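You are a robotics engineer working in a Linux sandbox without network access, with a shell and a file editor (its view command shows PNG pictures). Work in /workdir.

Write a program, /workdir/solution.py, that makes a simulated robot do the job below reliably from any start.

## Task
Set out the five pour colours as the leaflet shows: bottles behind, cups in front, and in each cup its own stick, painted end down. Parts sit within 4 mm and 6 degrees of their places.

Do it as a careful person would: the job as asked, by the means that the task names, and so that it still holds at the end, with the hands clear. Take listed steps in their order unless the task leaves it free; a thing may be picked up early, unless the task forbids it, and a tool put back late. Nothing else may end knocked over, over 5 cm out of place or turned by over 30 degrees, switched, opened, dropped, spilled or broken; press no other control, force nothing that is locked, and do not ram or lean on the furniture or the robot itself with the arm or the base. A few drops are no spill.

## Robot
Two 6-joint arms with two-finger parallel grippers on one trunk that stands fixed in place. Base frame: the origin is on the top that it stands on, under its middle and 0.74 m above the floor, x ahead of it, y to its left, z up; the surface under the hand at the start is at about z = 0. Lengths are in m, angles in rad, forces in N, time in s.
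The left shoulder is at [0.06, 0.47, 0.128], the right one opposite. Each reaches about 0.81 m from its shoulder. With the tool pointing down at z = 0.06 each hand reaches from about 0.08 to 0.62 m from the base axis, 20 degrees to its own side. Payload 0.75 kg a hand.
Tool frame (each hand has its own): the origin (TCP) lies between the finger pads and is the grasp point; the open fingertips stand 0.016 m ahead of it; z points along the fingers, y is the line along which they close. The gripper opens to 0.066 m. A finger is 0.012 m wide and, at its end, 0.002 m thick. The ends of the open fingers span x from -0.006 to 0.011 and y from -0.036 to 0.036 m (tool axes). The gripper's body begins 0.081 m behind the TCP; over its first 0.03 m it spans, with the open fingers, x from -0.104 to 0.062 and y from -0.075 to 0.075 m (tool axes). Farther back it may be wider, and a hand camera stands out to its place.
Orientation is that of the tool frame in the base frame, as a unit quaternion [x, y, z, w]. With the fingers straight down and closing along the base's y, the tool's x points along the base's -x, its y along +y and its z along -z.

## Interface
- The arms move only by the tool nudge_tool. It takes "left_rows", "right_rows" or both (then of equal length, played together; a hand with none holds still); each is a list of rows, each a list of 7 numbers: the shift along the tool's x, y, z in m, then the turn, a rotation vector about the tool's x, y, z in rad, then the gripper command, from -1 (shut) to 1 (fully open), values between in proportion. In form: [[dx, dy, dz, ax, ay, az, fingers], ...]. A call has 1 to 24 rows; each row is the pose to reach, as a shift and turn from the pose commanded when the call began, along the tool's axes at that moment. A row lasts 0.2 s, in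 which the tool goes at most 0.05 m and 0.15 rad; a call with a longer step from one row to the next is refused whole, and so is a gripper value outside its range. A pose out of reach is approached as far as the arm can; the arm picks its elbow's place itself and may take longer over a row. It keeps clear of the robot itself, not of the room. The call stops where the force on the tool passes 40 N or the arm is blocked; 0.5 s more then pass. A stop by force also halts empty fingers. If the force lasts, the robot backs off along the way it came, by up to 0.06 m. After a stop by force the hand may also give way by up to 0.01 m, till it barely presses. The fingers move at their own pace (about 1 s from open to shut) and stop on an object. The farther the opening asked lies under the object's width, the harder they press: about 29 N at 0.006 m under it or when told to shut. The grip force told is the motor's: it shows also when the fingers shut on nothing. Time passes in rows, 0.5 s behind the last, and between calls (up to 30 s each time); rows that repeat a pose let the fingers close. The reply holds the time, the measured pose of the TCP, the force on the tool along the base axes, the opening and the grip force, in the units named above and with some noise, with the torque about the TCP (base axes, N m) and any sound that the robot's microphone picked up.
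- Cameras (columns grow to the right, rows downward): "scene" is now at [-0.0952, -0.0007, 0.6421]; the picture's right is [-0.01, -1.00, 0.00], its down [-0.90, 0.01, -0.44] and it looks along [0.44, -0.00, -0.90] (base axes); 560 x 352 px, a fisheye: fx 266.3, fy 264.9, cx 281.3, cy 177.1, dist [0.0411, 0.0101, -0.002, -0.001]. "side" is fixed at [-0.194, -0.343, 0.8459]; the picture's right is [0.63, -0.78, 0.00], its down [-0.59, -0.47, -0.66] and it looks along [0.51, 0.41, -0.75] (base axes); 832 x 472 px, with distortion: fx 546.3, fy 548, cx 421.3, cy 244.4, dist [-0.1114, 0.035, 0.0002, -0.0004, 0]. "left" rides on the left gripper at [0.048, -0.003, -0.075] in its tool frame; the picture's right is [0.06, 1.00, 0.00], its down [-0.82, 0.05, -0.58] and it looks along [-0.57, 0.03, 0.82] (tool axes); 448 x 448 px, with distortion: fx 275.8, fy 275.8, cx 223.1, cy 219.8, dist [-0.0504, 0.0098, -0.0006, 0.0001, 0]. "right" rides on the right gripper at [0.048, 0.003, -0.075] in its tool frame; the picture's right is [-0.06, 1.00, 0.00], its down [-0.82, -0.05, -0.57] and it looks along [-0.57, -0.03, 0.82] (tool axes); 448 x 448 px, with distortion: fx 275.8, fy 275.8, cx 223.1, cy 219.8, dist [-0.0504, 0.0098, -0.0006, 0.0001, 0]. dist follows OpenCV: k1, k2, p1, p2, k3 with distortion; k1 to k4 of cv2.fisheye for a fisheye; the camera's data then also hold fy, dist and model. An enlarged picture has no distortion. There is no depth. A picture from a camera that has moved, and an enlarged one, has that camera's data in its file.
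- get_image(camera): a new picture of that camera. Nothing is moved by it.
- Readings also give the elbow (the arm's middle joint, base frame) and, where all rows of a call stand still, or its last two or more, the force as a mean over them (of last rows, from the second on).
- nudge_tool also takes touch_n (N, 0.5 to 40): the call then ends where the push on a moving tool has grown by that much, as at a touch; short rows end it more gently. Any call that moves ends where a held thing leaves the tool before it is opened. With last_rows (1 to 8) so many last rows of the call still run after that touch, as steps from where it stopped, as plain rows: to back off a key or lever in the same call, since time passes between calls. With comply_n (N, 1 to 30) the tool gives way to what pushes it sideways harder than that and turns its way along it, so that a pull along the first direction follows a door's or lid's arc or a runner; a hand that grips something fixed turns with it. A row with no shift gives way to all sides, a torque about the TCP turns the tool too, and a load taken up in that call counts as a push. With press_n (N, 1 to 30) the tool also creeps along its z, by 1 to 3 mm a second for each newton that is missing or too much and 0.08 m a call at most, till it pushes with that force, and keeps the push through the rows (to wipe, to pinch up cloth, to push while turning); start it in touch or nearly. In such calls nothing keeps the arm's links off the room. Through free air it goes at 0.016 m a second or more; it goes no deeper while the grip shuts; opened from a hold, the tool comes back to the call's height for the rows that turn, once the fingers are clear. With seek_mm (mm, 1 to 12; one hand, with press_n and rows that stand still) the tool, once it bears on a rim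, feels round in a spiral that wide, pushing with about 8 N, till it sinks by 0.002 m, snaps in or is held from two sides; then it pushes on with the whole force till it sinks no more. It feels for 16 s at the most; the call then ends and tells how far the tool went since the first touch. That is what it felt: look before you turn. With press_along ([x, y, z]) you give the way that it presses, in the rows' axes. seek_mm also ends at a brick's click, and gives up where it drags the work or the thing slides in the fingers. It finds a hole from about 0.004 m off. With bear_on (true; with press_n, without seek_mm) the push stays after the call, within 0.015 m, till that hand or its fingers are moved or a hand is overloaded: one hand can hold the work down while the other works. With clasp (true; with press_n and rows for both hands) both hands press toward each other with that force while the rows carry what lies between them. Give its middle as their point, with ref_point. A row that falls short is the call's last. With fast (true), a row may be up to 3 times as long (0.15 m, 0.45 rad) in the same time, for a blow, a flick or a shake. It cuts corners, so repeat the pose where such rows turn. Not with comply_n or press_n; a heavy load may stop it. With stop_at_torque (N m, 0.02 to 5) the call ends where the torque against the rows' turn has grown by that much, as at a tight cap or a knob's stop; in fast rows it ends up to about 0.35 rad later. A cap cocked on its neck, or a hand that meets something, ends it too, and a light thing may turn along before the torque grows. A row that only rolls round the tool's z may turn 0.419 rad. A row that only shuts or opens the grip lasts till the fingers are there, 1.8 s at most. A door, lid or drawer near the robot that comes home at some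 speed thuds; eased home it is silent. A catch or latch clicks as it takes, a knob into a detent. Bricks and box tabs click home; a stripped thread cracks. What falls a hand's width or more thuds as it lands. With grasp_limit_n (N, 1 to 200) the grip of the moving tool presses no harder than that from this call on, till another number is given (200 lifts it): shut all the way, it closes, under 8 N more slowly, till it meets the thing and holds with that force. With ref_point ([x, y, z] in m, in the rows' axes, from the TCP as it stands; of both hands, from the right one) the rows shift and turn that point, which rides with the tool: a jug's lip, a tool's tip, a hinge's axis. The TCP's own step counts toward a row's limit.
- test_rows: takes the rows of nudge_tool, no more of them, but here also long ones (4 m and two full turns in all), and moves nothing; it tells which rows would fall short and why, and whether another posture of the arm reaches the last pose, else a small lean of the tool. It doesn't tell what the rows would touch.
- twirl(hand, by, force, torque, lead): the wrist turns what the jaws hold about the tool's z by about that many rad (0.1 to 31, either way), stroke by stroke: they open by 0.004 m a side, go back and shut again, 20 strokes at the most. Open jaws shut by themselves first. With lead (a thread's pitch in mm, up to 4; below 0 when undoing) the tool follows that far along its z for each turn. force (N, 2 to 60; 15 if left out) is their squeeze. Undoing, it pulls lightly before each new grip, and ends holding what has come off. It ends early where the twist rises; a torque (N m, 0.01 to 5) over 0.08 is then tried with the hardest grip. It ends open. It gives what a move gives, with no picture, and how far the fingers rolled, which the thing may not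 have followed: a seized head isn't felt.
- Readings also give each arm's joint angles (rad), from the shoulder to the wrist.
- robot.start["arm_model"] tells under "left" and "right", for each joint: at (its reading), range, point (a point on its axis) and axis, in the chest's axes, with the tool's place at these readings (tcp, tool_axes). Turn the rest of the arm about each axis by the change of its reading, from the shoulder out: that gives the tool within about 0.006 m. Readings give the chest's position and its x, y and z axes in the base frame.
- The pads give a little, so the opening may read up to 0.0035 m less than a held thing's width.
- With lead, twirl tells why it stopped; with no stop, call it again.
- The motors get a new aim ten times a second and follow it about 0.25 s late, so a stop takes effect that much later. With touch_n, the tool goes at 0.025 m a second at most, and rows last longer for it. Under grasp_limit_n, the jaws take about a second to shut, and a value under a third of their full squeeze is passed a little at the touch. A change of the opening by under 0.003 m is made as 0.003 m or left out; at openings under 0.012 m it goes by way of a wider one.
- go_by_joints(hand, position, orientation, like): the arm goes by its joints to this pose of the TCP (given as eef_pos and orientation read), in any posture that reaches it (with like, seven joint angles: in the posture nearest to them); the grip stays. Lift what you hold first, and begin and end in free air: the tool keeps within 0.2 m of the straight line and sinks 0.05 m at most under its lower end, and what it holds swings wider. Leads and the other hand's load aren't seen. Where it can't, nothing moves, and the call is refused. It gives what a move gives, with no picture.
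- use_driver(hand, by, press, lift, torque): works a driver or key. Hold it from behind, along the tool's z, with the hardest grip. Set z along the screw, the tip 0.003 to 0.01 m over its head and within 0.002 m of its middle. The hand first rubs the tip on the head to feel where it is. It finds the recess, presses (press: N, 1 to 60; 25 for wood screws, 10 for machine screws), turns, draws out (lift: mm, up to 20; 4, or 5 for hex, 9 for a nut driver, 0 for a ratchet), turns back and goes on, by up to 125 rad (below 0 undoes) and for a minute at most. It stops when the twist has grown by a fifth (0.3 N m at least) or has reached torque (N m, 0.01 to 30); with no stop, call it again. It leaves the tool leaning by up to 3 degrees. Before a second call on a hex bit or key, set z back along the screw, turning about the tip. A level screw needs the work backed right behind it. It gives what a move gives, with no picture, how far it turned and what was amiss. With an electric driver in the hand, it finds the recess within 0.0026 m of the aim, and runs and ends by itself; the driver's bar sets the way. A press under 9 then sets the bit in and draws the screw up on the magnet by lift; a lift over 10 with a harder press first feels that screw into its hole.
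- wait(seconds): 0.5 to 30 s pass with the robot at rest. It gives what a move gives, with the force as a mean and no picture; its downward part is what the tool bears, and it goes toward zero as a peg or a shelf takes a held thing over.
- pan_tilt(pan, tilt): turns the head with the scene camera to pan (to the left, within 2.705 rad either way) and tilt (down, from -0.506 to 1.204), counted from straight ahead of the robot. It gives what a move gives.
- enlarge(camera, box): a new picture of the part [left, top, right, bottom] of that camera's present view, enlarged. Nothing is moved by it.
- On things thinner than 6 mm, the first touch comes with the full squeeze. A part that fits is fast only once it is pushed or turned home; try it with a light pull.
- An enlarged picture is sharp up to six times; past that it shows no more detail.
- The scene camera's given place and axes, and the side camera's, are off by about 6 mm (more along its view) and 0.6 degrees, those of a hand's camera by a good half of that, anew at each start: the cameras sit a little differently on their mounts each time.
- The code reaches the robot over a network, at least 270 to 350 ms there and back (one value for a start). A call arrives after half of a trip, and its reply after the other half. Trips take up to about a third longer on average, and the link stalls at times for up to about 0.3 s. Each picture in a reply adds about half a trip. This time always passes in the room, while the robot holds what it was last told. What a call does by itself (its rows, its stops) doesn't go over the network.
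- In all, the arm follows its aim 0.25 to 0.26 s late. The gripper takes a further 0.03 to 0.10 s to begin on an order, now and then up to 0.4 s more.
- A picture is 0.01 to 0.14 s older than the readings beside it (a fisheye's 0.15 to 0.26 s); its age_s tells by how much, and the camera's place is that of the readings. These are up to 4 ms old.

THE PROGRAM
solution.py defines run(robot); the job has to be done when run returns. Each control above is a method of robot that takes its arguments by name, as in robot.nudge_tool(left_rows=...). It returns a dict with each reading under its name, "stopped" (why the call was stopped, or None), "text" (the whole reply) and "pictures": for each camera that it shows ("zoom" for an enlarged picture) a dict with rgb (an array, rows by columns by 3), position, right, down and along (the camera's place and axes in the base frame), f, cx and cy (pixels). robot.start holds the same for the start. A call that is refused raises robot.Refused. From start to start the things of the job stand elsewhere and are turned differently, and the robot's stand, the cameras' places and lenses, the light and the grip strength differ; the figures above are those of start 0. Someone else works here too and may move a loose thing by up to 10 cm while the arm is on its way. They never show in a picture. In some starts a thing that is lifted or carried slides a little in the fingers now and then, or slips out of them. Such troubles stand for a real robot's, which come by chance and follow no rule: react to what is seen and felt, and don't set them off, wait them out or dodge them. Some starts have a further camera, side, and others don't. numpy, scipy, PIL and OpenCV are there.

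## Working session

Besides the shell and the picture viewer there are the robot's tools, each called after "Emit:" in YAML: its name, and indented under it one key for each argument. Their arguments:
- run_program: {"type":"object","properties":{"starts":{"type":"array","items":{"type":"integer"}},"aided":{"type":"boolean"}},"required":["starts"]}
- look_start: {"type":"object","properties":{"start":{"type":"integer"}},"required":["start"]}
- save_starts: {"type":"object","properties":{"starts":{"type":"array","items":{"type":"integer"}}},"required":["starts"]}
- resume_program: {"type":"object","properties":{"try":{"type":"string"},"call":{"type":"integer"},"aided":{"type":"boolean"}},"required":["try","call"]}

Start 0 reads:
clock: 0.0
left_eef_pos: [0.3884, 0.6231, 0.1887]
left_orientation: [-0.002, 1.0, -0.005, -0.013]
left_ft_force: [0.1, 0.3, -0.9]
left_wrist_torque: [0.03, -0.01, -0.01]
left_grip_width: 0.066
left_grip_force: 0.0
left_joint angles: [-0.436, 0.037, 0.0, 1.66, -0.002, 1.475, -0.433]
left_elbow: [0.1238, 0.5002, 0.426]
right_eef_pos: [0.3694, -0.2745, 0.2245]
right_orientation: [-0.002, 1.0, -0.004, -0.004]
right_ft_force: [-0.7, 0.4, 0.2]
right_wrist_torque: [-0.02, 0.02, -0.03]
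right_grip_width: 0.066
right_grip_force: 0.1
right_joint angles: [0.565, 0.03, 0.0, 1.546, -0.002, 1.578, 0.56]
right_elbow: [0.118, -0.433, 0.4258]
chest position: [-0.0001, -0.0001, 0.1281]
chest axes: [[1.0, -0.0002, 0.0], [0.0002, 1.0, 0.0], [0.0, 0.0, 1.0]]
head pan, tilt: [-0.01, 1.114]
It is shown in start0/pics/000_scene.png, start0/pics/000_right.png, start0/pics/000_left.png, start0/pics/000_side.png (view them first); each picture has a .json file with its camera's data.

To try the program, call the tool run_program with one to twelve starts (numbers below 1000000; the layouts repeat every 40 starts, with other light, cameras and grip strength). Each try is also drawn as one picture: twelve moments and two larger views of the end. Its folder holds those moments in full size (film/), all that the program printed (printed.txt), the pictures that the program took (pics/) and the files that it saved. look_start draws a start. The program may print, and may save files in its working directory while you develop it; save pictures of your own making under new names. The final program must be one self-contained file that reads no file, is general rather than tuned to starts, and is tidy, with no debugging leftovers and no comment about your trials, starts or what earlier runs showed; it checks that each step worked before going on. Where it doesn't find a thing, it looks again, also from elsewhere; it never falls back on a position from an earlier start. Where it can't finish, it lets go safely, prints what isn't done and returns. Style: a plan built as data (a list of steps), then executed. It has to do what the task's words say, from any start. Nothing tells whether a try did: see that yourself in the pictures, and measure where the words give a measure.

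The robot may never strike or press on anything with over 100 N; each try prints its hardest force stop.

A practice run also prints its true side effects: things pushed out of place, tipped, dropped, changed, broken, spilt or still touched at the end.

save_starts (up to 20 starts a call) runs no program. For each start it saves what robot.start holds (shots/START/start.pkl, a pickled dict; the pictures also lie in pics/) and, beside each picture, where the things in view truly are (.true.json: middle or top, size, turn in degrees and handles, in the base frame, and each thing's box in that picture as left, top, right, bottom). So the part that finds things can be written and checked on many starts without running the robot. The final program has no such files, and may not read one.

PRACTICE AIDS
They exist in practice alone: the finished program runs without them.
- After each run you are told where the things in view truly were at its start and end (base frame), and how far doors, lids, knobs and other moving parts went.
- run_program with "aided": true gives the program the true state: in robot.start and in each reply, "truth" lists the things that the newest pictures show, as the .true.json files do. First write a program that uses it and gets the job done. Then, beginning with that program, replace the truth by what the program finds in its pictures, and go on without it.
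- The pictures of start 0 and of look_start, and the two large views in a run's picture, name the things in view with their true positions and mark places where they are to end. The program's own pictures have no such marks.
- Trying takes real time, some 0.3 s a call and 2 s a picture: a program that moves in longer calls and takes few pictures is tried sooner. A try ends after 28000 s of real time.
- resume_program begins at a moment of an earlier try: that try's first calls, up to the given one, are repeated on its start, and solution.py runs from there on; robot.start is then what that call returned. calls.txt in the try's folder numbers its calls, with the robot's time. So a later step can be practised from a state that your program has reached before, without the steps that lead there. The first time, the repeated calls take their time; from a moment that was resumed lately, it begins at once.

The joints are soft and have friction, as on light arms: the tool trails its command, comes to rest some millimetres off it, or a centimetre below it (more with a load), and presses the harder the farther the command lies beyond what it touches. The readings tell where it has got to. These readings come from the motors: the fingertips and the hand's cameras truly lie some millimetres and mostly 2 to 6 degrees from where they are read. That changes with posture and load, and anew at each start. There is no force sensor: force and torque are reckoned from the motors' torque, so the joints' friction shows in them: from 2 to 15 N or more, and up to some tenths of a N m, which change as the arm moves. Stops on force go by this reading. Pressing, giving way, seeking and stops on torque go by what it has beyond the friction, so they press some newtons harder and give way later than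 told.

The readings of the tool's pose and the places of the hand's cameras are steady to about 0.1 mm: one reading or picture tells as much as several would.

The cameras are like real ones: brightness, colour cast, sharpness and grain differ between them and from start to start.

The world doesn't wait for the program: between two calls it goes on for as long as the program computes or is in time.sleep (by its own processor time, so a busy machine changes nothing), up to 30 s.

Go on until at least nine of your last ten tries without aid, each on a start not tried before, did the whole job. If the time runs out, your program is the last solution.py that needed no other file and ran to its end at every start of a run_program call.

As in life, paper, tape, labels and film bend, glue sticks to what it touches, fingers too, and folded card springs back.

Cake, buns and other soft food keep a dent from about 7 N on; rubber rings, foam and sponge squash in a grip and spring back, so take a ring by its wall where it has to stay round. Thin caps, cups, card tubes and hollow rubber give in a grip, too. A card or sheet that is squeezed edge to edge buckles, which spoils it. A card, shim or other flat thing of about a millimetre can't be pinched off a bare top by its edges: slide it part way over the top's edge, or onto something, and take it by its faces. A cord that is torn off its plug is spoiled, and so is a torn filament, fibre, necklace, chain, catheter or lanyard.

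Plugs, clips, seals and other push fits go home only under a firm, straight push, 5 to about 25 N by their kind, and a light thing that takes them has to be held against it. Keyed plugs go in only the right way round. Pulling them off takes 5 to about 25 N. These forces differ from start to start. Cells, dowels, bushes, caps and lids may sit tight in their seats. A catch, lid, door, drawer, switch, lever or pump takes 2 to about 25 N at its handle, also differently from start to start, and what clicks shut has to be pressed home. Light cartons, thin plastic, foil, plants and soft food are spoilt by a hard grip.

```bash
cd /workdir; ls -laR . | head -50; nproc; free -g; python3 -c "import cv2, scipy, numpy; print(cv2.__version__, scipy.__version__, numpy.__version__)"
```

```text
.:
total 16
drwxr-xr-x  4 agent agent 4096 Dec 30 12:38 .
drwxr-xr-x 22 root  root  4096 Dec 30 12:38 ..
drwxr-xr-x  2 agent agent 4096 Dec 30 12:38 pics
drwxr-xr-x  3 agent agent 4096 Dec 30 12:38 start0

./pics:
total 8
drwxr-xr-x 2 agent agent 4096 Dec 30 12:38 .
drwxr-xr-x 4 agent agent 4096 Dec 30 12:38 ..

./start0:
total 12
drwxr-xr-x 3 agent agent 4096 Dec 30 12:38 .
drwxr-xr-x 4 agent agent 4096 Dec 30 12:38 ..
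drwxr-xr-x 2 agent agent 4096 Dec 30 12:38 pics

./start0/pics:
total 1272
drwxr-xr-x 2 agent agent   4096 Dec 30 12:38 .
drwxr-xr-x 3 agent agent   4096 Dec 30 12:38 ..
-rw-r--r-- 1 agent agent    278 Jan  1  1970 000_left.json
-rw-r--r-- 1 agent agent 226543 Jan  1  1970 000_left.png
-rw-r--r-- 1 agent agent    280 Jan  1  1970 000_right.json
-rw-r--r-- 1 agent agent 238281 Jan  1  1970 000_right.png
-rw-r--r-- 1 agent agent    273 Jan  1  1970 000_scene.json
-rw-r--r-- 1 agent agent 288739 Jan  1  1970 000_scene.png
-rw-r--r-- 1 agent agent    274 Jan  1  1970 000_side.json
-rw-r--r-- 1 agent agent 512977 Jan  1  1970 000_side.png
2
               total        used        free      shared  buff/cache   available
Mem:               3           0           3           0           0           3
Swap:              0           0           0
4.12.0 1.16.1 2.3.5
```

View /workdir/start0/pics/000_scene.png

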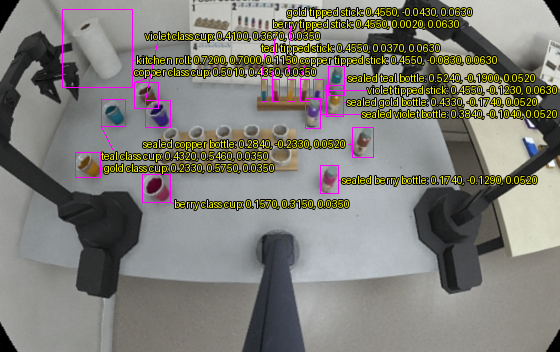

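View /workdir/start0/pics/000_side.png

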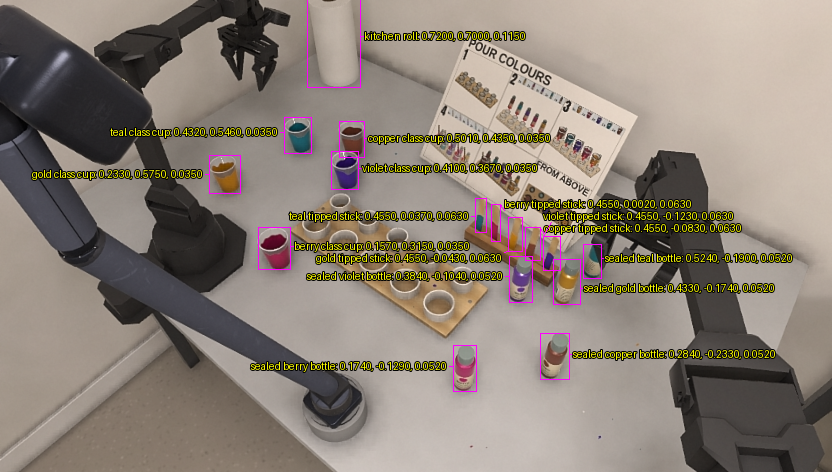

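View /workdir/start0/pics/000_left.png

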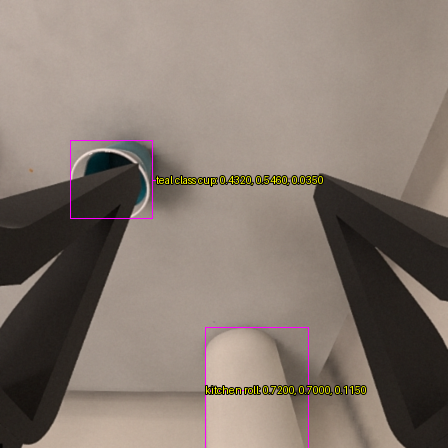

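View /workdir/start0/pics/000_right.png

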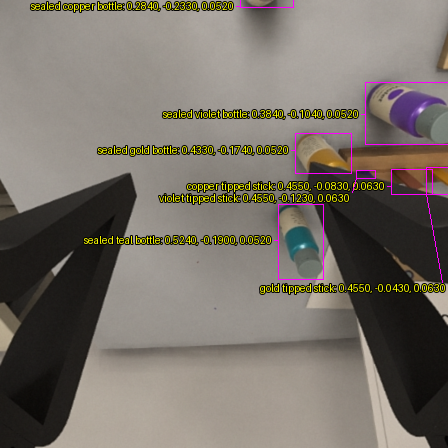

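Emit:
save_starts:
  starts: [0,1,2,3,4,5,6,7,8,9,10,11,12,13,14,15,16,17,18,19]

```text
shots/0: start.pkl, pics/000_scene.true.json, pics/000_right.true.json, pics/000_left.true.json, pics/000_side.true.json
shots/1: start.pkl, pics/000_scene.true.json, pics/000_right.true.json, pics/000_left.true.json, pics/000_side.true.json
shots/2: start.pkl, pics/000_scene.true.json, pics/000_right.true.json, pics/000_left.true.json, pics/000_side.true.json
shots/3: start.pkl, pics/000_scene.true.json, pics/000_right.true.json, pics/000_left.true.json, pics/000_side.true.json
shots/4: start.pkl, pics/000_scene.true.json, pics/000_right.true.json, pics/000_left.true.json, pics/000_side.true.json
shots/5: start.pkl, pics/000_scene.true.json, pics/000_right.true.json, pics/000_left.true.json, pics/000_side.true.json
shots/6: start.pkl, pics/000_scene.true.json, pics/000_right.true.json, pics/000_left.true.json, pics/000_side.true.json
shots/7: start.pkl, pics/000_scene.true.json, pics/000_right.true.json, pics/000_left.true.json, pics/000_side.true.json
shots/8: start.pkl, pics/000_scene.true.json, pics/000_right.true.json, pics/000_left.true.json, pics/000_side.true.json
shots/9: start.pkl, pics/000_scene.true.json, pics/000_right.true.json, pics/000_left.true.json, pics/000_side.true.json
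shots/10: start.pkl, pics/000_scene.true.json, pics/000_right.true.json, pics/000_left.true.json, pics/000_side.true.json
shots/11: start.pkl, pics/000_scene.true.json, pics/000_right.true.json, pics/000_left.true.json, pics/000_side.true.json
shots/12: start.pkl, pics/000_scene.true.json, pics/000_right.true.json, pics/000_left.true.json, pics/000_side.true.json
shots/13: start.pkl, pics/000_scene.true.json, pics/000_right.true.json, pics/000_left.true.json, pics/000_side.true.json
shots/14: start.pkl, pics/000_scene.true.json, pics/000_right.true.json, pics/000_left.true.json, pics/000_side.true.json
shots/15: start.pkl, pics/000_scene.true.json, pics/000_right.true.json, pics/000_left.true.json, pics/000_side.true.json
shots/16: start.pkl, pics/000_scene.true.json, pics/000_right.true.json, pics/000_left.true.json, pics/000_side.true.json
shots/17: start.pkl, pics/000_scene.true.json, pics/000_right.true.json, pics/000_left.true.json, pics/000_side.true.json
shots/18: start.pkl, pics/000_scene.true.json, pics/000_right.true.json, pics/000_left.true.json, pics/000_side.true.json
shots/19: start.pkl, pics/000_scene.true.json, pics/000_right.true.json, pics/000_left.true.json, pics/000_side.true.json
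```

```bash
cd /workdir; cat start0/pics/*.json; ls -R shots | head -40
```

```text
{"position": [0.3414, 0.6215, 0.2644], "right": [-0.0632, 0.9979, -0.0081], "down": [0.8311, 0.0571, 0.5532], "along": [0.5525, 0.0282, -0.8331], "f": 275.8, "cx": 223.1, "cy": 219.8, "fy": 275.8, "dist": [-0.0504, 0.0098, -0.0006, 0.0001, 0], "model": "radial", "age_s": 0.043}{"position": [0.3223, -0.2707, 0.2991], "right": [0.0565, 0.9984, -0.0075], "down": [0.8221, -0.0423, 0.5678], "along": [0.5666, -0.0383, -0.8231], "f": 275.8, "cx": 223.1, "cy": 219.8, "fy": 275.8, "dist": [-0.0504, 0.0098, -0.0006, 0.0001, 0], "model": "radial", "age_s": 0.021}{"position": [-0.0952, -0.0007, 0.6421], "right": [-0.0104, -0.9999, 0.0], "down": [-0.897, 0.0094, -0.442], "along": [0.4419, -0.0046, -0.897], "f": 266.3, "cx": 281.3, "cy": 177.1, "fy": 264.9, "dist": [0.0411, 0.0101, -0.002, -0.001], "model": "fisheye", "age_s": 0.212}{"position": [-0.194, -0.343, 0.8459], "right": [0.628, -0.7782, 0.0], "down": [-0.5851, -0.4721, -0.6594], "along": [0.5131, 0.414, -0.7518], "f": 546.3, "cx": 421.3, "cy": 244.4, "fy": 548.0, "dist": [-0.1114, 0.035, 0.0002, -0.0004, 0], "model": "radial", "age_s": 0.087}shots:
0
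1
10
11
12
13
14
15
16
17
18
19
2
3
4
5
6
7
8
9

shots/0:
pics
start.pkl

shots/0/pics:
000_left.json
000_left.png
000_left.true.json
000_right.json
000_right.png
000_right.true.json
000_scene.json
000_scene.png
000_scene.true.json
000_side.json
000_side.png
000_side.true.json
```

```bash
cd /workdir; cat shots/0/pics/000_scene.true.json; echo; python3 -c "
import pickle
d=pickle.load(open('shots/0/start.pkl','rb'))
for k,v in d.items():
    if k=='pictures':
        for c,p in v.items(): print(c,{a:(b.shape if hasattr(b,'shape') else b) for a,b in p.items()})
    else: print(k,':',v)
"
```

```text
{"time_s": 0.0, "things": [{"name": "sealed copper bottle", "centre": [0.284, -0.233, 0.052], "size": [0.033, 0.033, 0.104], "yaw": -112.0, "tilt": 0, "foot_top_z": [0.0, 0.104], "box": [352, 127, 373, 157]}, {"name": "copper class cup", "centre": [0.501, 0.435, 0.035], "size": [0.056, 0.056, 0.07], "yaw": -107.0, "tilt": 0, "foot_top_z": [0.0, 0.07], "box": [134, 82, 158, 108]}, {"name": "copper tipped stick", "centre": [0.455, -0.083, 0.063], "size": [0.014, 0.002, 0.114], "yaw": -90.0, "tilt": 3, "foot_top_z": [0.006, 0.12], "box": [300, 79, 309, 101]}, {"name": "sealed teal bottle", "centre": [0.524, -0.19, 0.052], "size": [0.033, 0.033, 0.104], "yaw": 28.0, "tilt": 0, "foot_top_z": [0.0, 0.104], "box": [328, 66, 344, 95]}, {"name": "teal class cup", "centre": [0.432, 0.546, 0.035], "size": [0.056, 0.056, 0.07], "yaw": -37.0, "tilt": 0, "foot_top_z": [0.0, 0.07], "box": [101, 99, 125, 126]}, {"name": "teal tipped stick", "centre": [0.455, 0.037, 0.063], "size": [0.014, 0.002, 0.114], "yaw": -90.0, "tilt": 3, "foot_top_z": [0.006, 0.12], "box": [261, 79, 267, 101]}, {"name": "sealed violet bottle", "centre": [0.384, -0.104, 0.052], "size": [0.033, 0.033, 0.104], "yaw": -51.0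, "tilt": 0, "foot_top_z": [0.0, 0.104], "box": [305, 98, 320, 128]}, {"name": "violet class cup", "centre": [0.41, 0.367, 0.035], "size": [0.056, 0.056, 0.07], "yaw": 60.0, "tilt": 0, "foot_top_z": [0.0, 0.07], "box": [145, 100, 170, 127]}, {"name": "violet tipped stick", "centre": [0.455, -0.123, 0.063], "size": [0.014, 0.002, 0.114], "yaw": -90.0, "tilt": 3, "foot_top_z": [0.006, 0.12], "box": [313, 79, 323, 99]}, {"name": "sealed berry bottle", "centre": [0.174, -0.129, 0.052], "size": [0.033, 0.033, 0.104], "yaw": -60.0, "tilt": 0, "foot_top_z": [0.0, 0.104], "box": [320, 165, 338, 193]}, {"name": "berry class cup", "centre": [0.157, 0.315, 0.035], "size": [0.056, 0.056, 0.07], "yaw": 13.0, "tilt": 0, "foot_top_z": [0.0, 0.07], "box": [142, 174, 170, 202]}, {"name": "berry tipped stick", "centre": [0.455, 0.002, 0.063], "size": [0.014, 0.002, 0.114], "yaw": -90.0, "tilt": 3, "foot_top_z": [0.006, 0.12], "box": [272, 79, 279, 101]}, {"name": "sealed gold bottle", "centre": [0.433, -0.174, 0.052], "size": [0.033, 0.033, 0.104], "yaw": 82.0, "tilt": 0, "foot_top_z": [0.0, 0.104], "box": [326, 85, 343, 116]}, {"name": "gold class cup", "centre": [0.233, 0.575, 0.035], "size": [0.056, 0.056, 0.07], "yaw": 170.0, "tilt": 0, "foot_top_z": [0.0, 0.07], "box": [75, 152, 100, 177]}, {"name": "gold tipped stick", "centre": [0.455, -0.043, 0.063], "size": [0.014, 0.002, 0.114], "yaw": -90.0, "tilt": 3, "foot_top_z": [0.006, 0.12], "box": [287, 79, 295, 101]}, {"name": "kitchen roll", "centre": [0.72, 0.7, 0.115], "size": [0.112, 0.112, 0.23], "yaw": -70.0, "tilt": 0, "foot_top_z": [0.0, 0.23], "box": [62, 9, 132, 87]}]}
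stopped : None
text : clock: 0.0
left_eef_pos: [0.3884, 0.6231, 0.1887]
left_orientation: [-0.002, 1.0, -0.005, -0.013]
left_ft_force: [0.1, 0.3, -0.9]
left_wrist_torque: [0.03, -0.01, -0.01]
left_grip_width: 0.066
left_grip_force: 0.0
left_joint angles: [-0.436, 0.037, 0.0, 1.66, -0.002, 1.475, -0.433]
left_elbow: [0.1238, 0.5002, 0.426]
right_eef_pos: [0.3694, -0.2745, 0.2245]
right_orientation: [-0.002, 1.0, -0.004, -0.004]
right_ft_force: [-0.7, 0.4, 0.2]
right_wrist_torque: [-0.02, 0.02, -0.03]
right_grip_width: 0.066
right_grip_force: 0.1
right_joint angles: [0.565, 0.03, 0.0, 1.546, -0.002, 1.578, 0.56]
right_elbow: [0.118, -0.433, 0.4258]
chest position: [-0.0001, -0.0001, 0.1281]
chest axes: [[1.0, -0.0002, 0.0], [0.0002, 1.0, 0.0], [0.0, 0.0, 1.0]]
head pan, tilt: [-0.01, 1.114]
clock : 0.0
left_eef_pos : [0.3884, 0.6231, 0.1887]
left_orientation : [-0.002, 1.0, -0.005, -0.013]
left_ft_force : [0.1, 0.3, -0.9]
left_wrist_torque : [0.03, -0.01, -0.01]
left_grip_width : 0.066
left_grip_force : 0.0
left_joint angles : [-0.436, 0.037, 0.0, 1.66, -0.002, 1.475, -0.433]
left_elbow : [0.1238, 0.5002, 0.426]
right_eef_pos : [0.3694, -0.2745, 0.2245]
right_orientation : [-0.002, 1.0, -0.004, -0.004]
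right_ft_force : [-0.7, 0.4, 0.2]
right_wrist_torque : [-0.02, 0.02, -0.03]
right_grip_width : 0.066
right_grip_force : 0.1
right_joint angles : [0.565, 0.03, 0.0, 1.546, -0.002, 1.578, 0.56]
right_elbow : [0.118, -0.433, 0.4258]
chest position : [-0.0001, -0.0001, 0.1281]
chest axes : [[1.0, -0.0002, 0.0], [0.0002, 1.0, 0.0], [0.0, 0.0, 1.0]]
head pan, tilt : [-0.01, 1.114]
scene {'position': (3,), 'right': (3,), 'down': (3,), 'along': (3,), 'f': 266.3, 'cx': 281.3, 'cy': 177.1, 'fy': 264.9, 'dist': (4,), 'model': 'fisheye', 'age_s': 0.212, 'rgb': (352, 560, 3)}
right {'position': (3,), 'right': (3,), 'down': (3,), 'along': (3,), 'f': 275.8, 'cx': 223.1, 'cy': 219.8, 'fy': 275.8, 'dist': (5,), 'model': 'radial', 'age_s': 0.021, 'rgb': (448, 448, 3)}
left {'position': (3,), 'right': (3,), 'down': (3,), 'along': (3,), 'f': 275.8, 'cx': 223.1, 'cy': 219.8, 'fy': 275.8, 'dist': (5,), 'model': 'radial', 'age_s': 0.043, 'rgb': (448, 448, 3)}
side {'position': (3,), 'right': (3,), 'down': (3,), 'along': (3,), 'f': 546.3, 'cx': 421.3, 'cy': 244.4, 'fy': 548.0, 'dist': (5,), 'model': 'radial', 'age_s': 0.087, 'rgb': (472, 832, 3)}
arm_model : {'left': {'at': [-0.43616, 0.0363, 0.0, 1.65928, -0.00105, 1.47445, -0.43302], 'range': [[-3.05433, 3.05433], [-1.81514, 1.22173], [0.0, 0.0], [0.03491, 3.10669], [-3.05433, 3.05433], [-1.8326, 2.19911], [-3.05433, 3.05433]], 'point': [[0.06, 0.47, -0.048], [0.06, 0.47, 0.0], [0.06, 0.47, 0.0], [0.1238, 0.4997, 0.2977], [0.3037, 0.5836, 0.2728], [0.3936, 0.6255, 0.2604], [0.3908, 0.6244, 0.1557]], 'axis': [[0.0, 0.0, -1.0], [-0.4225, 0.9064, 0.0], [0.0, 0.0, 0.0], [-0.4225, 0.9064, 0.0], [-0.8993, -0.4192, 0.1244], [-0.4224, 0.9064, 0.0011], [0.0263, 0.011, 0.9996]], 'slides': [False, False, False, False, False, False, False], 'tcp': [0.3884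, 0.6233, 0.0607], 'tool_axes': [[-0.9997, -0.0038, 0.0255], [-0.0041, 0.9999, -0.0109], [-0.0255, -0.011, -0.9996]]}, 'right': {'at': [0.56479, 0.03002, 0.0, 1.54636, -0.00175, 1.57795, 0.56008], 'range': [[-3.05433, 3.05433], [-1.81514, 1.22173], [0.0, 0.0], [0.03491, 3.10669], [-3.05433, 3.05433], [-1.8326, 2.19911], [-3.05433, 3.05433]], 'point': [[0.06, -0.47, -0.048], [0.06, -0.47, 0.0], [0.06, -0.47, 0.0], [0.1179, -0.4333, 0.2981], [0.2868, -0.3263, 0.297], [0.3713, -0.2728, 0.2965], [0.3703, -0.2736, 0.1917]], 'axis': [[0.0, 0.0, 1.0], [-0.5352, 0.8447, 0.0], [0.0, 0.0, 0.0], [-0.5352, 0.8447, 0.0], [0.8447, 0.5352, -0.0055], [-0.5352, 0.8447, -0.0017], [-0.0097, -0.0082, -0.9999]], 'slides': [False, False, False, False, False, False, False], 'tcp': [0.3694, -0.2744, 0.0967], 'tool_axes': [[-1.0, -0.0037, 0.0089], [-0.0038, 1.0, -0.0082], [-0.0089, -0.0082, -0.9999]]}}
```

Emit:
save_starts:
  starts: [20,21,22,23,24,25,26,27,28,29,30,31,32,33,34,35,36,37,38,39]

```text
shots/20: start.pkl, pics/000_scene.true.json, pics/000_right.true.json, pics/000_left.true.json, pics/000_side.true.json
shots/21: start.pkl, pics/000_scene.true.json, pics/000_right.true.json, pics/000_left.true.json, pics/000_side.true.json
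shots/22: start.pkl, pics/000_scene.true.json, pics/000_right.true.json, pics/000_left.true.json, pics/000_side.true.json
shots/23: start.pkl, pics/000_scene.true.json, pics/000_right.true.json, pics/000_left.true.json, pics/000_side.true.json
shots/24: start.pkl, pics/000_scene.true.json, pics/000_right.true.json, pics/000_left.true.json, pics/000_side.true.json
shots/25: start.pkl, pics/000_scene.true.json, pics/000_right.true.json, pics/000_left.true.json, pics/000_side.true.json
shots/26: start.pkl, pics/000_scene.true.json, pics/000_right.true.json, pics/000_left.true.json, pics/000_side.true.json
shots/27: start.pkl, pics/000_scene.true.json, pics/000_right.true.json, pics/000_left.true.json, pics/000_side.true.json
shots/28: start.pkl, pics/000_scene.true.json, pics/000_right.true.json, pics/000_left.true.json, pics/000_side.true.json
shots/29: start.pkl, pics/000_scene.true.json, pics/000_right.true.json, pics/000_left.true.json, pics/000_side.true.json
shots/30: start.pkl, pics/000_scene.true.json, pics/000_right.true.json, pics/000_left.true.json, pics/000_side.true.json
shots/31: start.pkl, pics/000_scene.true.json, pics/000_right.true.json, pics/000_left.true.json, pics/000_side.true.json
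shots/32: start.pkl, pics/000_scene.true.json, pics/000_right.true.json, pics/000_left.true.json, pics/000_side.true.json
shots/33: start.pkl, pics/000_scene.true.json, pics/000_right.true.json, pics/000_left.true.json, pics/000_side.true.json
shots/34: start.pkl, pics/000_scene.true.json, pics/000_right.true.json, pics/000_left.true.json, pics/000_side.true.json
shots/35: start.pkl, pics/000_scene.true.json, pics/000_right.true.json, pics/000_left.true.json, pics/000_side.true.json
shots/36: start.pkl, pics/000_scene.true.json, pics/000_right.true.json, pics/000_left.true.json, pics/000_side.true.json
shots/37: start.pkl, pics/000_scene.true.json, pics/000_right.true.json, pics/000_left.true.json, pics/000_side.true.json
shots/38: start.pkl, pics/000_scene.true.json, pics/000_right.true.json, pics/000_left.true.json, pics/000_side.true.json
shots/39: start.pkl, pics/000_scene.true.json, pics/000_right.true.json, pics/000_left.true.json, pics/000_side.true.json
```

```bash
cd /workdir; mkdir -p dev; cat > dev/mont.py <<'E'
import cv2,sys,numpy as np
def mont(files,cols,out,scale=1.0,labels=None):
    ims=[cv2.imread(f) if isinstance(f,str) else f for f in files]
    ims=[cv2.resize(i,None,fx=scale,fy=scale,interpolation=cv2.INTER_CUBIC if scale>1 else cv2.INTER_AREA) for i in ims]
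    h=max(i.shape[0] for i in ims);w=max(i.shape[1] for i in ims)
    rows=(len(ims)+cols-1)//cols
    M=np.zeros((rows*h,cols*w,3),np.uint8)
    for k,i in enumerate(ims):
        M[k//cols*h:k//cols*h+i.shape[0],k%cols*w:k%cols*w+i.shape[1]]=i
        if labels: cv2.putText(M,str(labels[k]),(k%cols*w+4,k//cols*h+18),0,0.6,(0,255,255),2)
    cv2.imwrite(out,M)
if __name__=='__main__':
    mont(sys.argv[4:],int(sys.argv[2]),sys.argv[1],float(sys.argv[3]),[f.split('/')[-1][:-4] for f in sys.argv[4:]])
E
python3 -c "
import sys; sys.path.insert(0,'dev')
from mont import mont
mont([f'shots/{i}/pics/000_scene.png' for i in range(9)],3,'dev/m.png',1.0,list(range(9)))
mont([f'shots/{i}/pics/000_side.png' for i in range(4)],2,'dev/m2.png',1.1,list(range(4)))
"; ls shots/*/pics/000_side.png | wc -l
```

```text
40
```

View /workdir/dev/m.png

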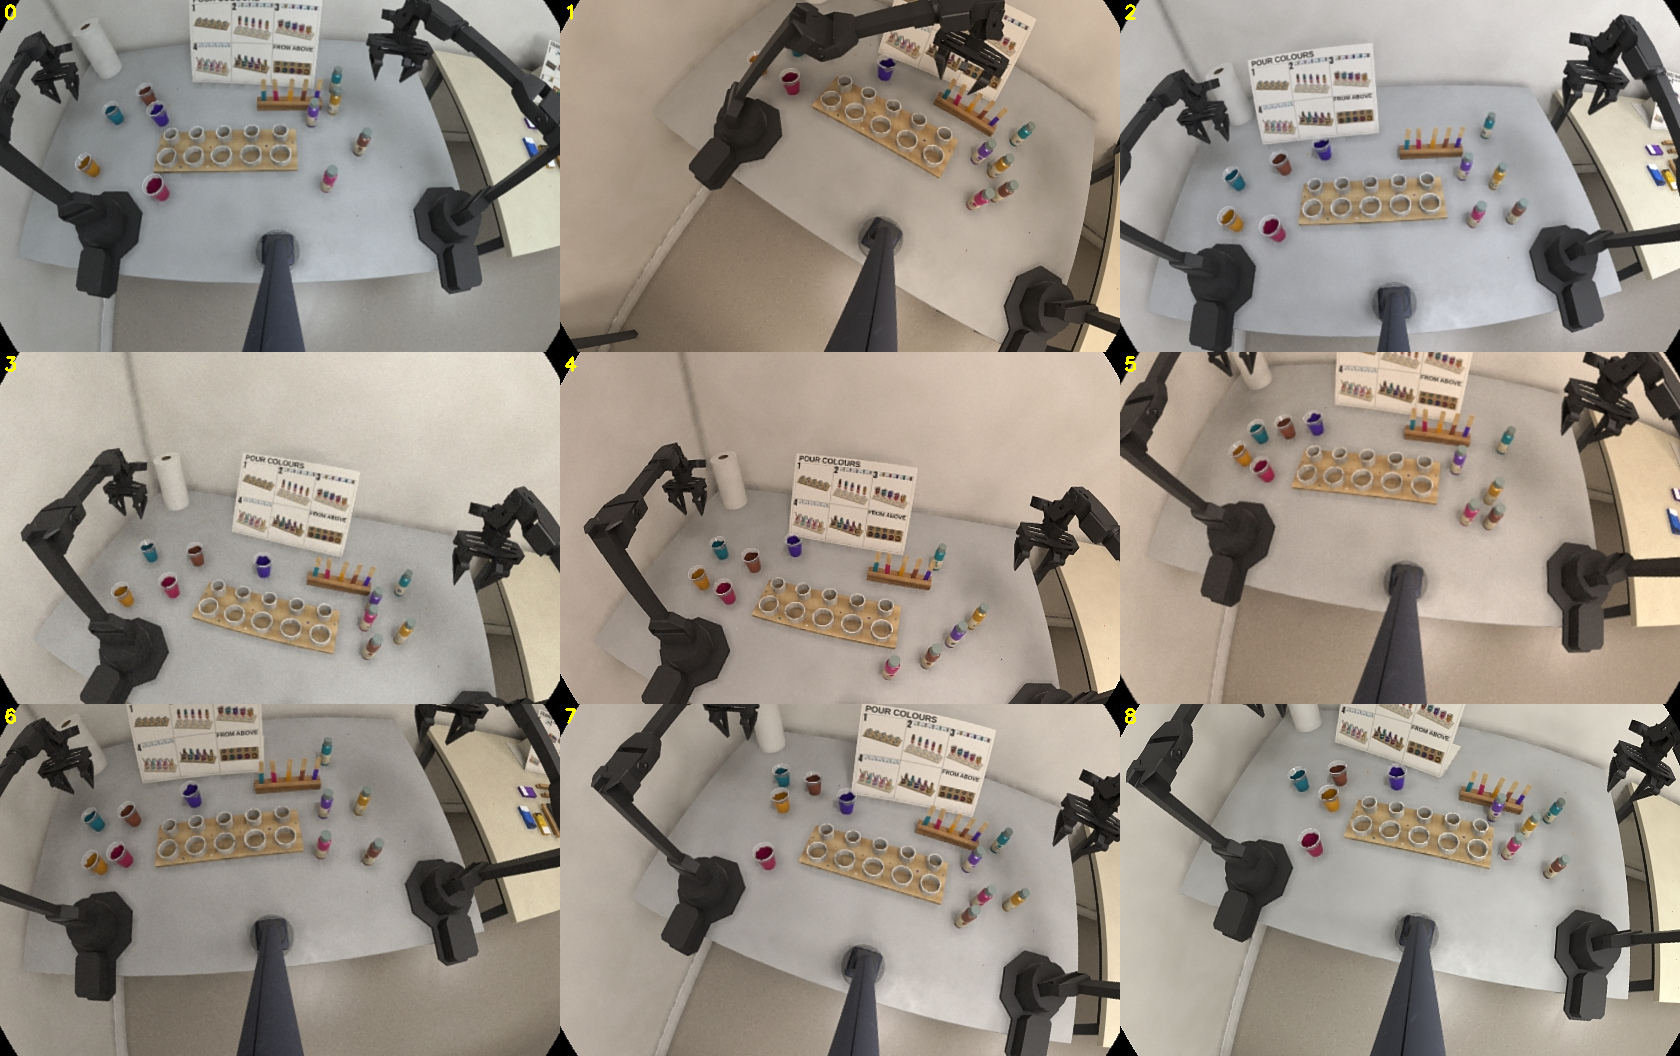

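View /workdir/dev/m2.png

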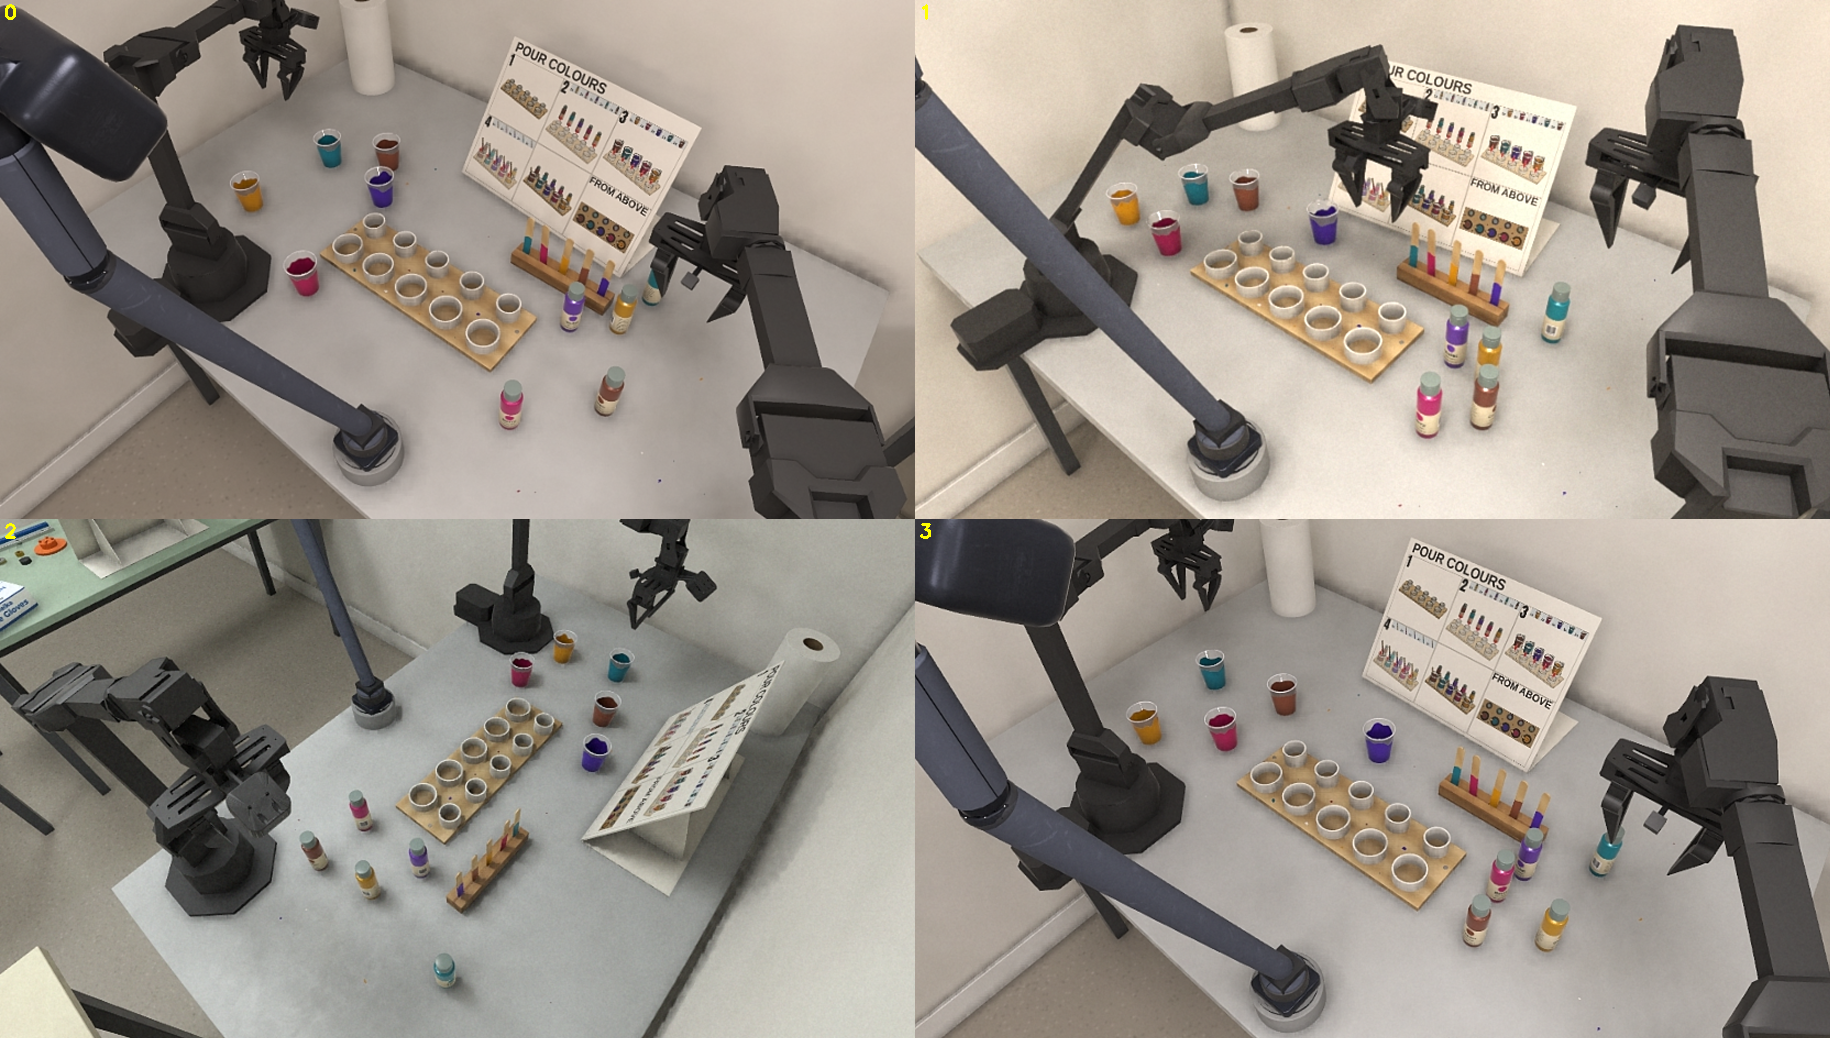

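```bash
cd /workdir; cat > dev/stats.py <<'E'
import json,glob,pickle,numpy as np,collections
T=collections.defaultdict(list)
for i in range(40):
    th={}
    for f in glob.glob(f'shots/{i}/pics/*.true.json'):
        for t in json.load(open(f))['things']: th[t['name']]=t
    for n,t in th.items(): T[n].append(t['centre']+[t['yaw'],t['tilt']])
    d=pickle.load(open(f'shots/{i}/start.pkl','rb'))
    print(i,d['left_eef_pos'],d['right_eef_pos'],d['head pan, tilt'],np.round(d['pictures']['scene']['position'],3),np.round(d['pictures']['side']['position'],2),d['arm_model']['left']['point'][1],d['chest position'],len(th))
for n,v in sorted(T.items()):
    v=np.array(v); print(n,len(v),v.min(0),v.max(0))
E
python3 dev/stats.py
cat > solution.py <<'E'
import numpy as np, cv2
def save(n,p): cv2.imwrite(n+'.png',p['rgb'][:,:,::-1])
def run(robot):
    r=robot.pan_tilt(pan=0.15,tilt=0.6)
    print(r['text']); print(r['pictures'].keys())
    r=robot.get_image(camera='scene')
    print(r['text']); print(r['pictures'].keys())
    p=r['pictures']['scene']
    def px(P):
        d=np.array(P)-p['position']; c=np.array([d@p['right'],d@p['down'],d@p['along']])
        th=np.arctan2(np.hypot(c[0],c[1]),c[2]); s=th/np.hypot(c[0],c[1])
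        return p['cx']+p['f']*s*c[0],p['cy']+p['f']*s*c[1]
    u,v=px([0.62,0.1,0.14])
    r=robot.enlarge(camera='scene',box=[int(u-90),int(v-70),int(u+90),int(v+70)])
    print(r['text']); print({k:(v.shape if hasattr(v,'shape') and v.ndim>1 else v) for k,v in r['pictures']['zoom'].items()})
    for du in (-40,0,40):
      for dv in (-20,20):
        r=robot.enlarge(camera='scene',box=[int(u+du-30),int(v+dv-25),int(u+du+30),int(v+dv+25)])
        print({k:(v.shape if hasattr(v,'shape') and v.ndim>1 else v) for k,v in r['pictures']['zoom'].items()})
    r=robot.enlarge(camera='side',box=[410,20,650,260])
    print(r['text']); print({k:(v.shape if hasattr(v,'shape') and v.ndim>1 else v) for k,v in r['pictures']['zoom'].items()})
E
```

```text
0 [0.3884, 0.6231, 0.1887] [0.3694, -0.2745, 0.2245] [-0.01, 1.114] [-0.095 -0.001  0.642] [-0.19 -0.34  0.85] [0.06, 0.47, 0.0] [-0.0001, -0.0001, 0.1281] 16
1 [0.3513, 0.0329, 0.2169] [0.3105, -0.3472, 0.3359] [0.576, 1.196] [-0.111  0.032  0.637] [-0.26 -0.46  0.72] [0.06, 0.47, 0.0] [0.0, -0.0001, 0.1278] 16
2 [0.3955, 0.4706, 0.2036] [0.2907, -0.4187, 0.3445] [-0.068, 0.956] [-0.084 -0.005  0.653] [ 0.69 -0.49  0.86] [0.06, 0.47, 0.0] [0.0002, 0.0001, 0.128] 16
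3 [0.3947, 0.6098, 0.2115] [0.2989, -0.2927, 0.2964] [0.251, 0.709] [-0.074  0.022  0.674] [-0.19 -0.31  0.83] [0.06, 0.47, 0.0] [0.0, -0.0001, 0.1279] 16
4 [0.396, 0.6074, 0.2175] [0.3507, -0.3306, 0.2595] [0.232, 0.73] [-0.074  0.02   0.672] [-0.11 -0.43  0.87] [0.06, 0.47, 0.0] [0.0, 0.0001, 0.1282] 16
5 [0.3969, 0.4697, 0.2931] [0.2801, -0.3106, 0.2992] [0.134, 1.201] [-0.102  0.008  0.637] [ 0.59 -0.29  0.93] [0.06, 0.47, 0.0] [-0.0001, -0.0002, 0.128] 16
6 [0.3956, 0.4694, 0.2032] [0.306, -0.3748, 0.3265] [-0.106, 1.201] [-0.102 -0.006  0.637] [0.63 0.66 0.86] [0.06, 0.47, 0.0] [-0.0001, 0.0001, 0.128] 16
7 [0.3969, 0.4694, 0.286] [0.3047, -0.3477, 0.2915] [0.319, 1.11] [-0.098  0.02   0.642] [ 0.69 -0.58  0.75] [0.06, 0.47, 0.0] [-0.0002, -0.0, 0.128] 16
8 [0.3966, 0.4703, 0.291] [0.3471, -0.3843, 0.2967] [0.229, 1.201] [-0.104  0.013  0.637] [0.67 0.47 0.9 ] [0.06, 0.47, 0.0] [-0.0001, -0.0, 0.128] 16
9 [0.411, 0.5601, 0.1948] [0.2948, -0.4313, 0.3208] [-0.021, 0.602] [-0.067 -0.002  0.683] [-0.05 -0.44  0.94] [0.06, 0.47, 0.0] [-0.0, 0.0001, 0.1279] 16
10 [0.395, 0.6107, 0.2133] [0.299, -0.2928, 0.3216] [0.38, 1.201] [-0.106  0.022  0.637] [-0.26 -0.49  1.16] [0.06, 0.47, 0.0] [-0.0001, -0.0001, 0.128] 16
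11 [0.3964, 0.4696, 0.2644] [0.3235, -0.4606, 0.2702] [-0.024, 0.862] [-0.079 -0.002  0.66 ] [-0.19 -0.47  0.94] [0.06, 0.47, 0.0] [0.0001, 0.0001, 0.128] 16
12 [0.3953, 0.4703, 0.2032] [0.2587, -0.3791, 0.3487] [0.243, 0.649] [-0.071  0.022  0.679] [ 0.36 -0.63  0.78] [0.06, 0.47, 0.0] [0.0, -0.0, 0.1281] 16
13 [0.4059, 0.5805, 0.2129] [0.3673, -0.4026, 0.2739] [0.295, 1.162] [-0.102  0.018  0.639] [-0.28 -0.44  0.78] [0.06, 0.47, 0.0] [0.0001, -0.0001, 0.128] 16
14 [0.3968, 0.4704, 0.2696] [0.3441, -0.4385, 0.2759] [0.279, 0.559] [-0.069  0.026  0.687] [ 0.58 -0.65  0.76] [0.06, 0.47, 0.0] [-0.0, 0.0001, 0.1281] 16
15 [0.3879, 0.6258, 0.2218] [0.2926, -0.299, 0.3331] [0.426, 0.855] [-0.086  0.034  0.661] [-0.32 -0.34  0.73] [0.06, 0.47, 0.0] [-0.0, 0.0001, 0.1279] 16
16 [0.3959, 0.6073, 0.2129] [0.3579, -0.3394, 0.2994] [0.473, 1.189] [-0.108  0.027  0.637] [-0.26  0.77  0.69] [0.06, 0.47, 0.0] [-0.0001, -0.0001, 0.128] 16
17 [0.3965, 0.4708, 0.2814] [0.3201, -0.4404, 0.2879] [-0.023, 0.656] [-0.069 -0.002  0.678] [-0.14 -0.41  0.88] [0.06, 0.47, 0.0] [-0.0, -0.0, 0.1278] 16
18 [0.3513, 0.033, 0.2225] [0.2741, -0.2236, 0.3169] [0.215, 0.747] [-0.075  0.019  0.67 ] [ 0.39 -0.98  0.84] [0.06, 0.47, 0.0] [0.0, -0.0, 0.1279] 16
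19 [0.3965, 0.4698, 0.2575] [0.2886, -0.3573, 0.2617] [-0.222, 0.934] [-0.085 -0.017  0.655] [ 0.42 -0.91  0.99] [0.06, 0.47, 0.0] [-0.0002, -0.0, 0.1281] 16
20 [0.3951, 0.4696, 0.2036] [0.2954, -0.332, 0.3268] [0.009, 0.618] [-0.067  0.001  0.682] [ 0.54 -1.08  1.43] [0.06, 0.47, 0.0] [0.0, 0.0, 0.1281] 16
21 [0.3956, 0.4691, 0.2033] [0.2973, -0.2948, 0.3438] [0.375, 1.033] [-0.094  0.026  0.648] [-0.27 -0.49  1.17] [0.06, 0.47, 0.0] [0.0001, -0.0, 0.128] 16
22 [0.3965, 0.4708, 0.2618] [0.3322, -0.4294, 0.2669] [-0.147, 1.066] [-0.092 -0.01   0.645] [ 0.53 -0.5   0.91] [0.06, 0.47, 0.0] [0.0, -0.0001, 0.128] 16
23 [0.3971, 0.4695, 0.2979] [0.2948, -0.411, 0.3036] [0.054, 0.925] [-0.082  0.004  0.655] [0.73 0.37 0.98] [0.06, 0.47, 0.0] [0.0, -0.0, 0.1281] 16
24 [0.3951, 0.4695, 0.2029] [0.259, -0.3879, 0.3134] [-0.223, 0.785] [-0.077 -0.019  0.667] [-0.29 -0.43  0.72] [0.06, 0.47, 0.0] [0.0, -0.0, 0.1282] 16
25 [0.3961, 0.4707, 0.2408] [0.292, -0.3575, 0.2463] [0.48, 0.841] [-0.087  0.038  0.662] [0.73 0.77 0.76] [0.06, 0.47, 0.0] [0.0, 0.0001, 0.128] 16
26 [0.3956, 0.4694, 0.2035] [0.2795, -0.3119, 0.3425] [0.44, 1.08] [-0.099  0.029  0.644] [-0.13 -0.44  0.79] [0.06, 0.47, 0.0] [-0.0, 0.0, 0.1281] 16
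27 [0.3951, 0.4708, 0.2034] [0.3069, -0.3531, 0.3121] [0.25, 1.201] [-0.104  0.014  0.637] [ 0.63 -0.59  0.78] [0.06, 0.47, 0.0] [0.0, -0.0001, 0.1281] 16
28 [0.3971, 0.4692, 0.2999] [0.309, -0.3904, 0.3051] [0.351, 1.201] [-0.105  0.02   0.637] [0.62 0.52 0.96] [0.06, 0.47, 0.0] [0.0001, -0.0, 0.128] 16
29 [0.3966, 0.4696, 0.2798] [0.2849, -0.3709, 0.2854] [0.169, 1.103] [-0.096  0.011  0.643] [ 0.12 -1.35  1.09] [0.06, 0.47, 0.0] [0.0, -0.0001, 0.1281] 16
30 [0.3961, 0.4695, 0.267] [0.2766, -0.433, 0.2723] [-0.045, 1.201] [-0.102 -0.003  0.637] [-0.24 -0.46  0.78] [0.06, 0.47, 0.0] [-0.0, -0.0002, 0.128] 16
31 [0.3965, 0.4703, 0.2502] [0.3121, -0.4019, 0.2563] [0.478, 0.878] [-0.088  0.037  0.659] [-0.14 -0.38  0.91] [0.06, 0.47, 0.0] [-0.0, -0.0003, 0.1281] 16
32 [0.3886, 0.6238, 0.1934] [0.27, -0.2279, 0.3105] [0.606, 1.159] [-0.11   0.035  0.639] [-0.26 -0.47  0.7 ] [0.06, 0.47, 0.0] [-0.0, -0.0, 0.128] 16
33 [0.4065, 0.5773, 0.211] [0.2635, -0.3254, 0.3283] [-0.084, 0.874] [-0.08  -0.007  0.66 ] [ 0.5  -0.55  0.82] [0.06, 0.47, 0.0] [-0.0001, -0.0, 0.1279] 16
34 [0.3953, 0.4708, 0.2031] [0.2758, -0.3152, 0.3481] [0.255, 0.677] [-0.072  0.023  0.676] [ 0.4  -0.86  1.08] [0.06, 0.47, 0.0] [-0.0001, -0.0001, 0.1279] 16
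35 [0.3509, 0.0347, 0.2218] [0.3315, -0.33, 0.2923] [0.061, 0.991] [-0.087  0.004  0.65 ] [-0.18 -0.49  0.75] [0.06, 0.47, 0.0] [0.0001, 0.0001, 0.1281] 16
36 [0.3951, 0.609, 0.214] [0.4486, -0.3971, 0.2246] [0.075, 0.689] [-0.07   0.007  0.675] [ 0.04 -0.44  1.01] [0.06, 0.47, 0.0] [-0.0001, 0.0, 0.1281] 16
37 [0.3994, 0.5985, 0.2129] [0.3592, -0.369, 0.3025] [0.133, 0.737] [-0.073  0.012  0.671] [-0.08 -0.5   0.84] [0.06, 0.47, 0.0] [0.0001, -0.0, 0.128] 16
38 [0.3946, 0.6107, 0.2163] [0.3138, -0.3199, 0.3345] [0.41, 1.169] [-0.105  0.024  0.638] [ 0.46 -0.61  0.81] [0.06, 0.47, 0.0] [-0.0, -0.0001, 0.1282] 16
39 [0.3991, 0.5995, 0.2125] [0.2978, -0.2936, 0.3443] [0.34, 0.866] [-0.084  0.027  0.66 ] [0.46 0.73 0.9 ] [0.06, 0.47, 0.0] [-0.0, -0.0002, 0.1281] 16
berry class cup 40 [ 1.57e-01  3.06e-01  3.50e-02 -1.75e+02  0.00e+00] [3.58e-01 4.57e-01 3.50e-02 1.57e+02 0.00e+00]
berry tipped stick 40 [ 4.55e-01 -9.80e-02  6.30e-02 -9.00e+01  3.00e+00] [ 4.55e-01  2.00e-03  6.30e-02 -9.00e+01  3.00e+00]
colours leaflet 6 [ 6.12e-01  1.06e-01  1.33e-01 -1.07e+02  0.00e+00] [  0.705   0.28    0.133 -79.      0.   ]
copper class cup 40 [ 3.79e-01  3.12e-01  3.50e-02 -1.21e+02  0.00e+00] [5.21e-01 4.50e-01 3.50e-02 1.46e+02 0.00e+00]
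copper tipped stick 40 [ 4.55e-01 -1.83e-01  6.30e-02 -9.00e+01  3.00e+00] [ 4.55e-01 -8.20e-02  6.30e-02 -9.00e+01  3.00e+00]
gold class cup 40 [ 1.65e-01  3.13e-01  3.50e-02 -1.76e+02  0.00e+00] [3.97e-01 5.89e-01 3.50e-02 1.76e+02 0.00e+00]
gold tipped stick 40 [ 4.55e-01 -1.43e-01  6.30e-02 -9.00e+01  3.00e+00] [ 4.55e-01 -4.20e-02  6.30e-02 -9.00e+01  3.00e+00]
kitchen roll 34 [  0.72    0.6     0.115 -70.      0.   ] [  0.72    0.7     0.115 -70.      0.   ]
sealed berry bottle 40 [ 1.43e-01 -2.63e-01  5.20e-02 -1.27e+02  0.00e+00] [ 3.98e-01 -4.70e-02  5.20e-02  1.56e+02  0.00e+00]
sealed copper bottle 40 [ 1.43e-01 -3.50e-01  5.20e-02 -1.77e+02  0.00e+00] [ 3.00e-01 -1.41e-01  5.20e-02  1.73e+02  0.00e+00]
sealed gold bottle 40 [ 2.26e-01 -3.90e-01  5.20e-02 -1.79e+02  0.00e+00] [ 4.81e-01 -1.31e-01  5.20e-02  1.68e+02  0.00e+00]
sealed teal bottle 40 [ 3.91e-01 -3.43e-01  5.20e-02 -1.45e+02  0.00e+00] [ 5.87e-01 -1.00e-01  5.20e-02  1.77e+02  0.00e+00]
sealed violet bottle 40 [ 2.45e-01 -2.94e-01  5.20e-02 -1.64e+02  0.00e+00] [ 4.00e-01 -7.40e-02  5.20e-02  1.79e+02  0.00e+00]
teal class cup 40 [ 3.60e-01  3.46e-01  3.50e-02 -1.74e+02  0.00e+00] [5.21e-01 6.11e-01 3.50e-02 1.57e+02 0.00e+00]
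teal tipped stick 40 [ 4.55e-01 -6.30e-02  6.30e-02 -9.00e+01  3.00e+00] [ 4.55e-01  3.80e-02  6.30e-02 -9.00e+01  3.00e+00]
violet class cup 40 [ 3.90e-01  1.14e-01  3.50e-02 -1.52e+02  0.00e+00] [5.11e-01 3.88e-01 3.50e-02 1.64e+02 0.00e+00]
violet tipped stick 40 [ 4.55e-01 -2.23e-01  6.30e-02 -9.00e+01  3.00e+00] [ 4.55e-01 -1.22e-01  6.30e-02 -9.00e+01  3.00e+00]
```

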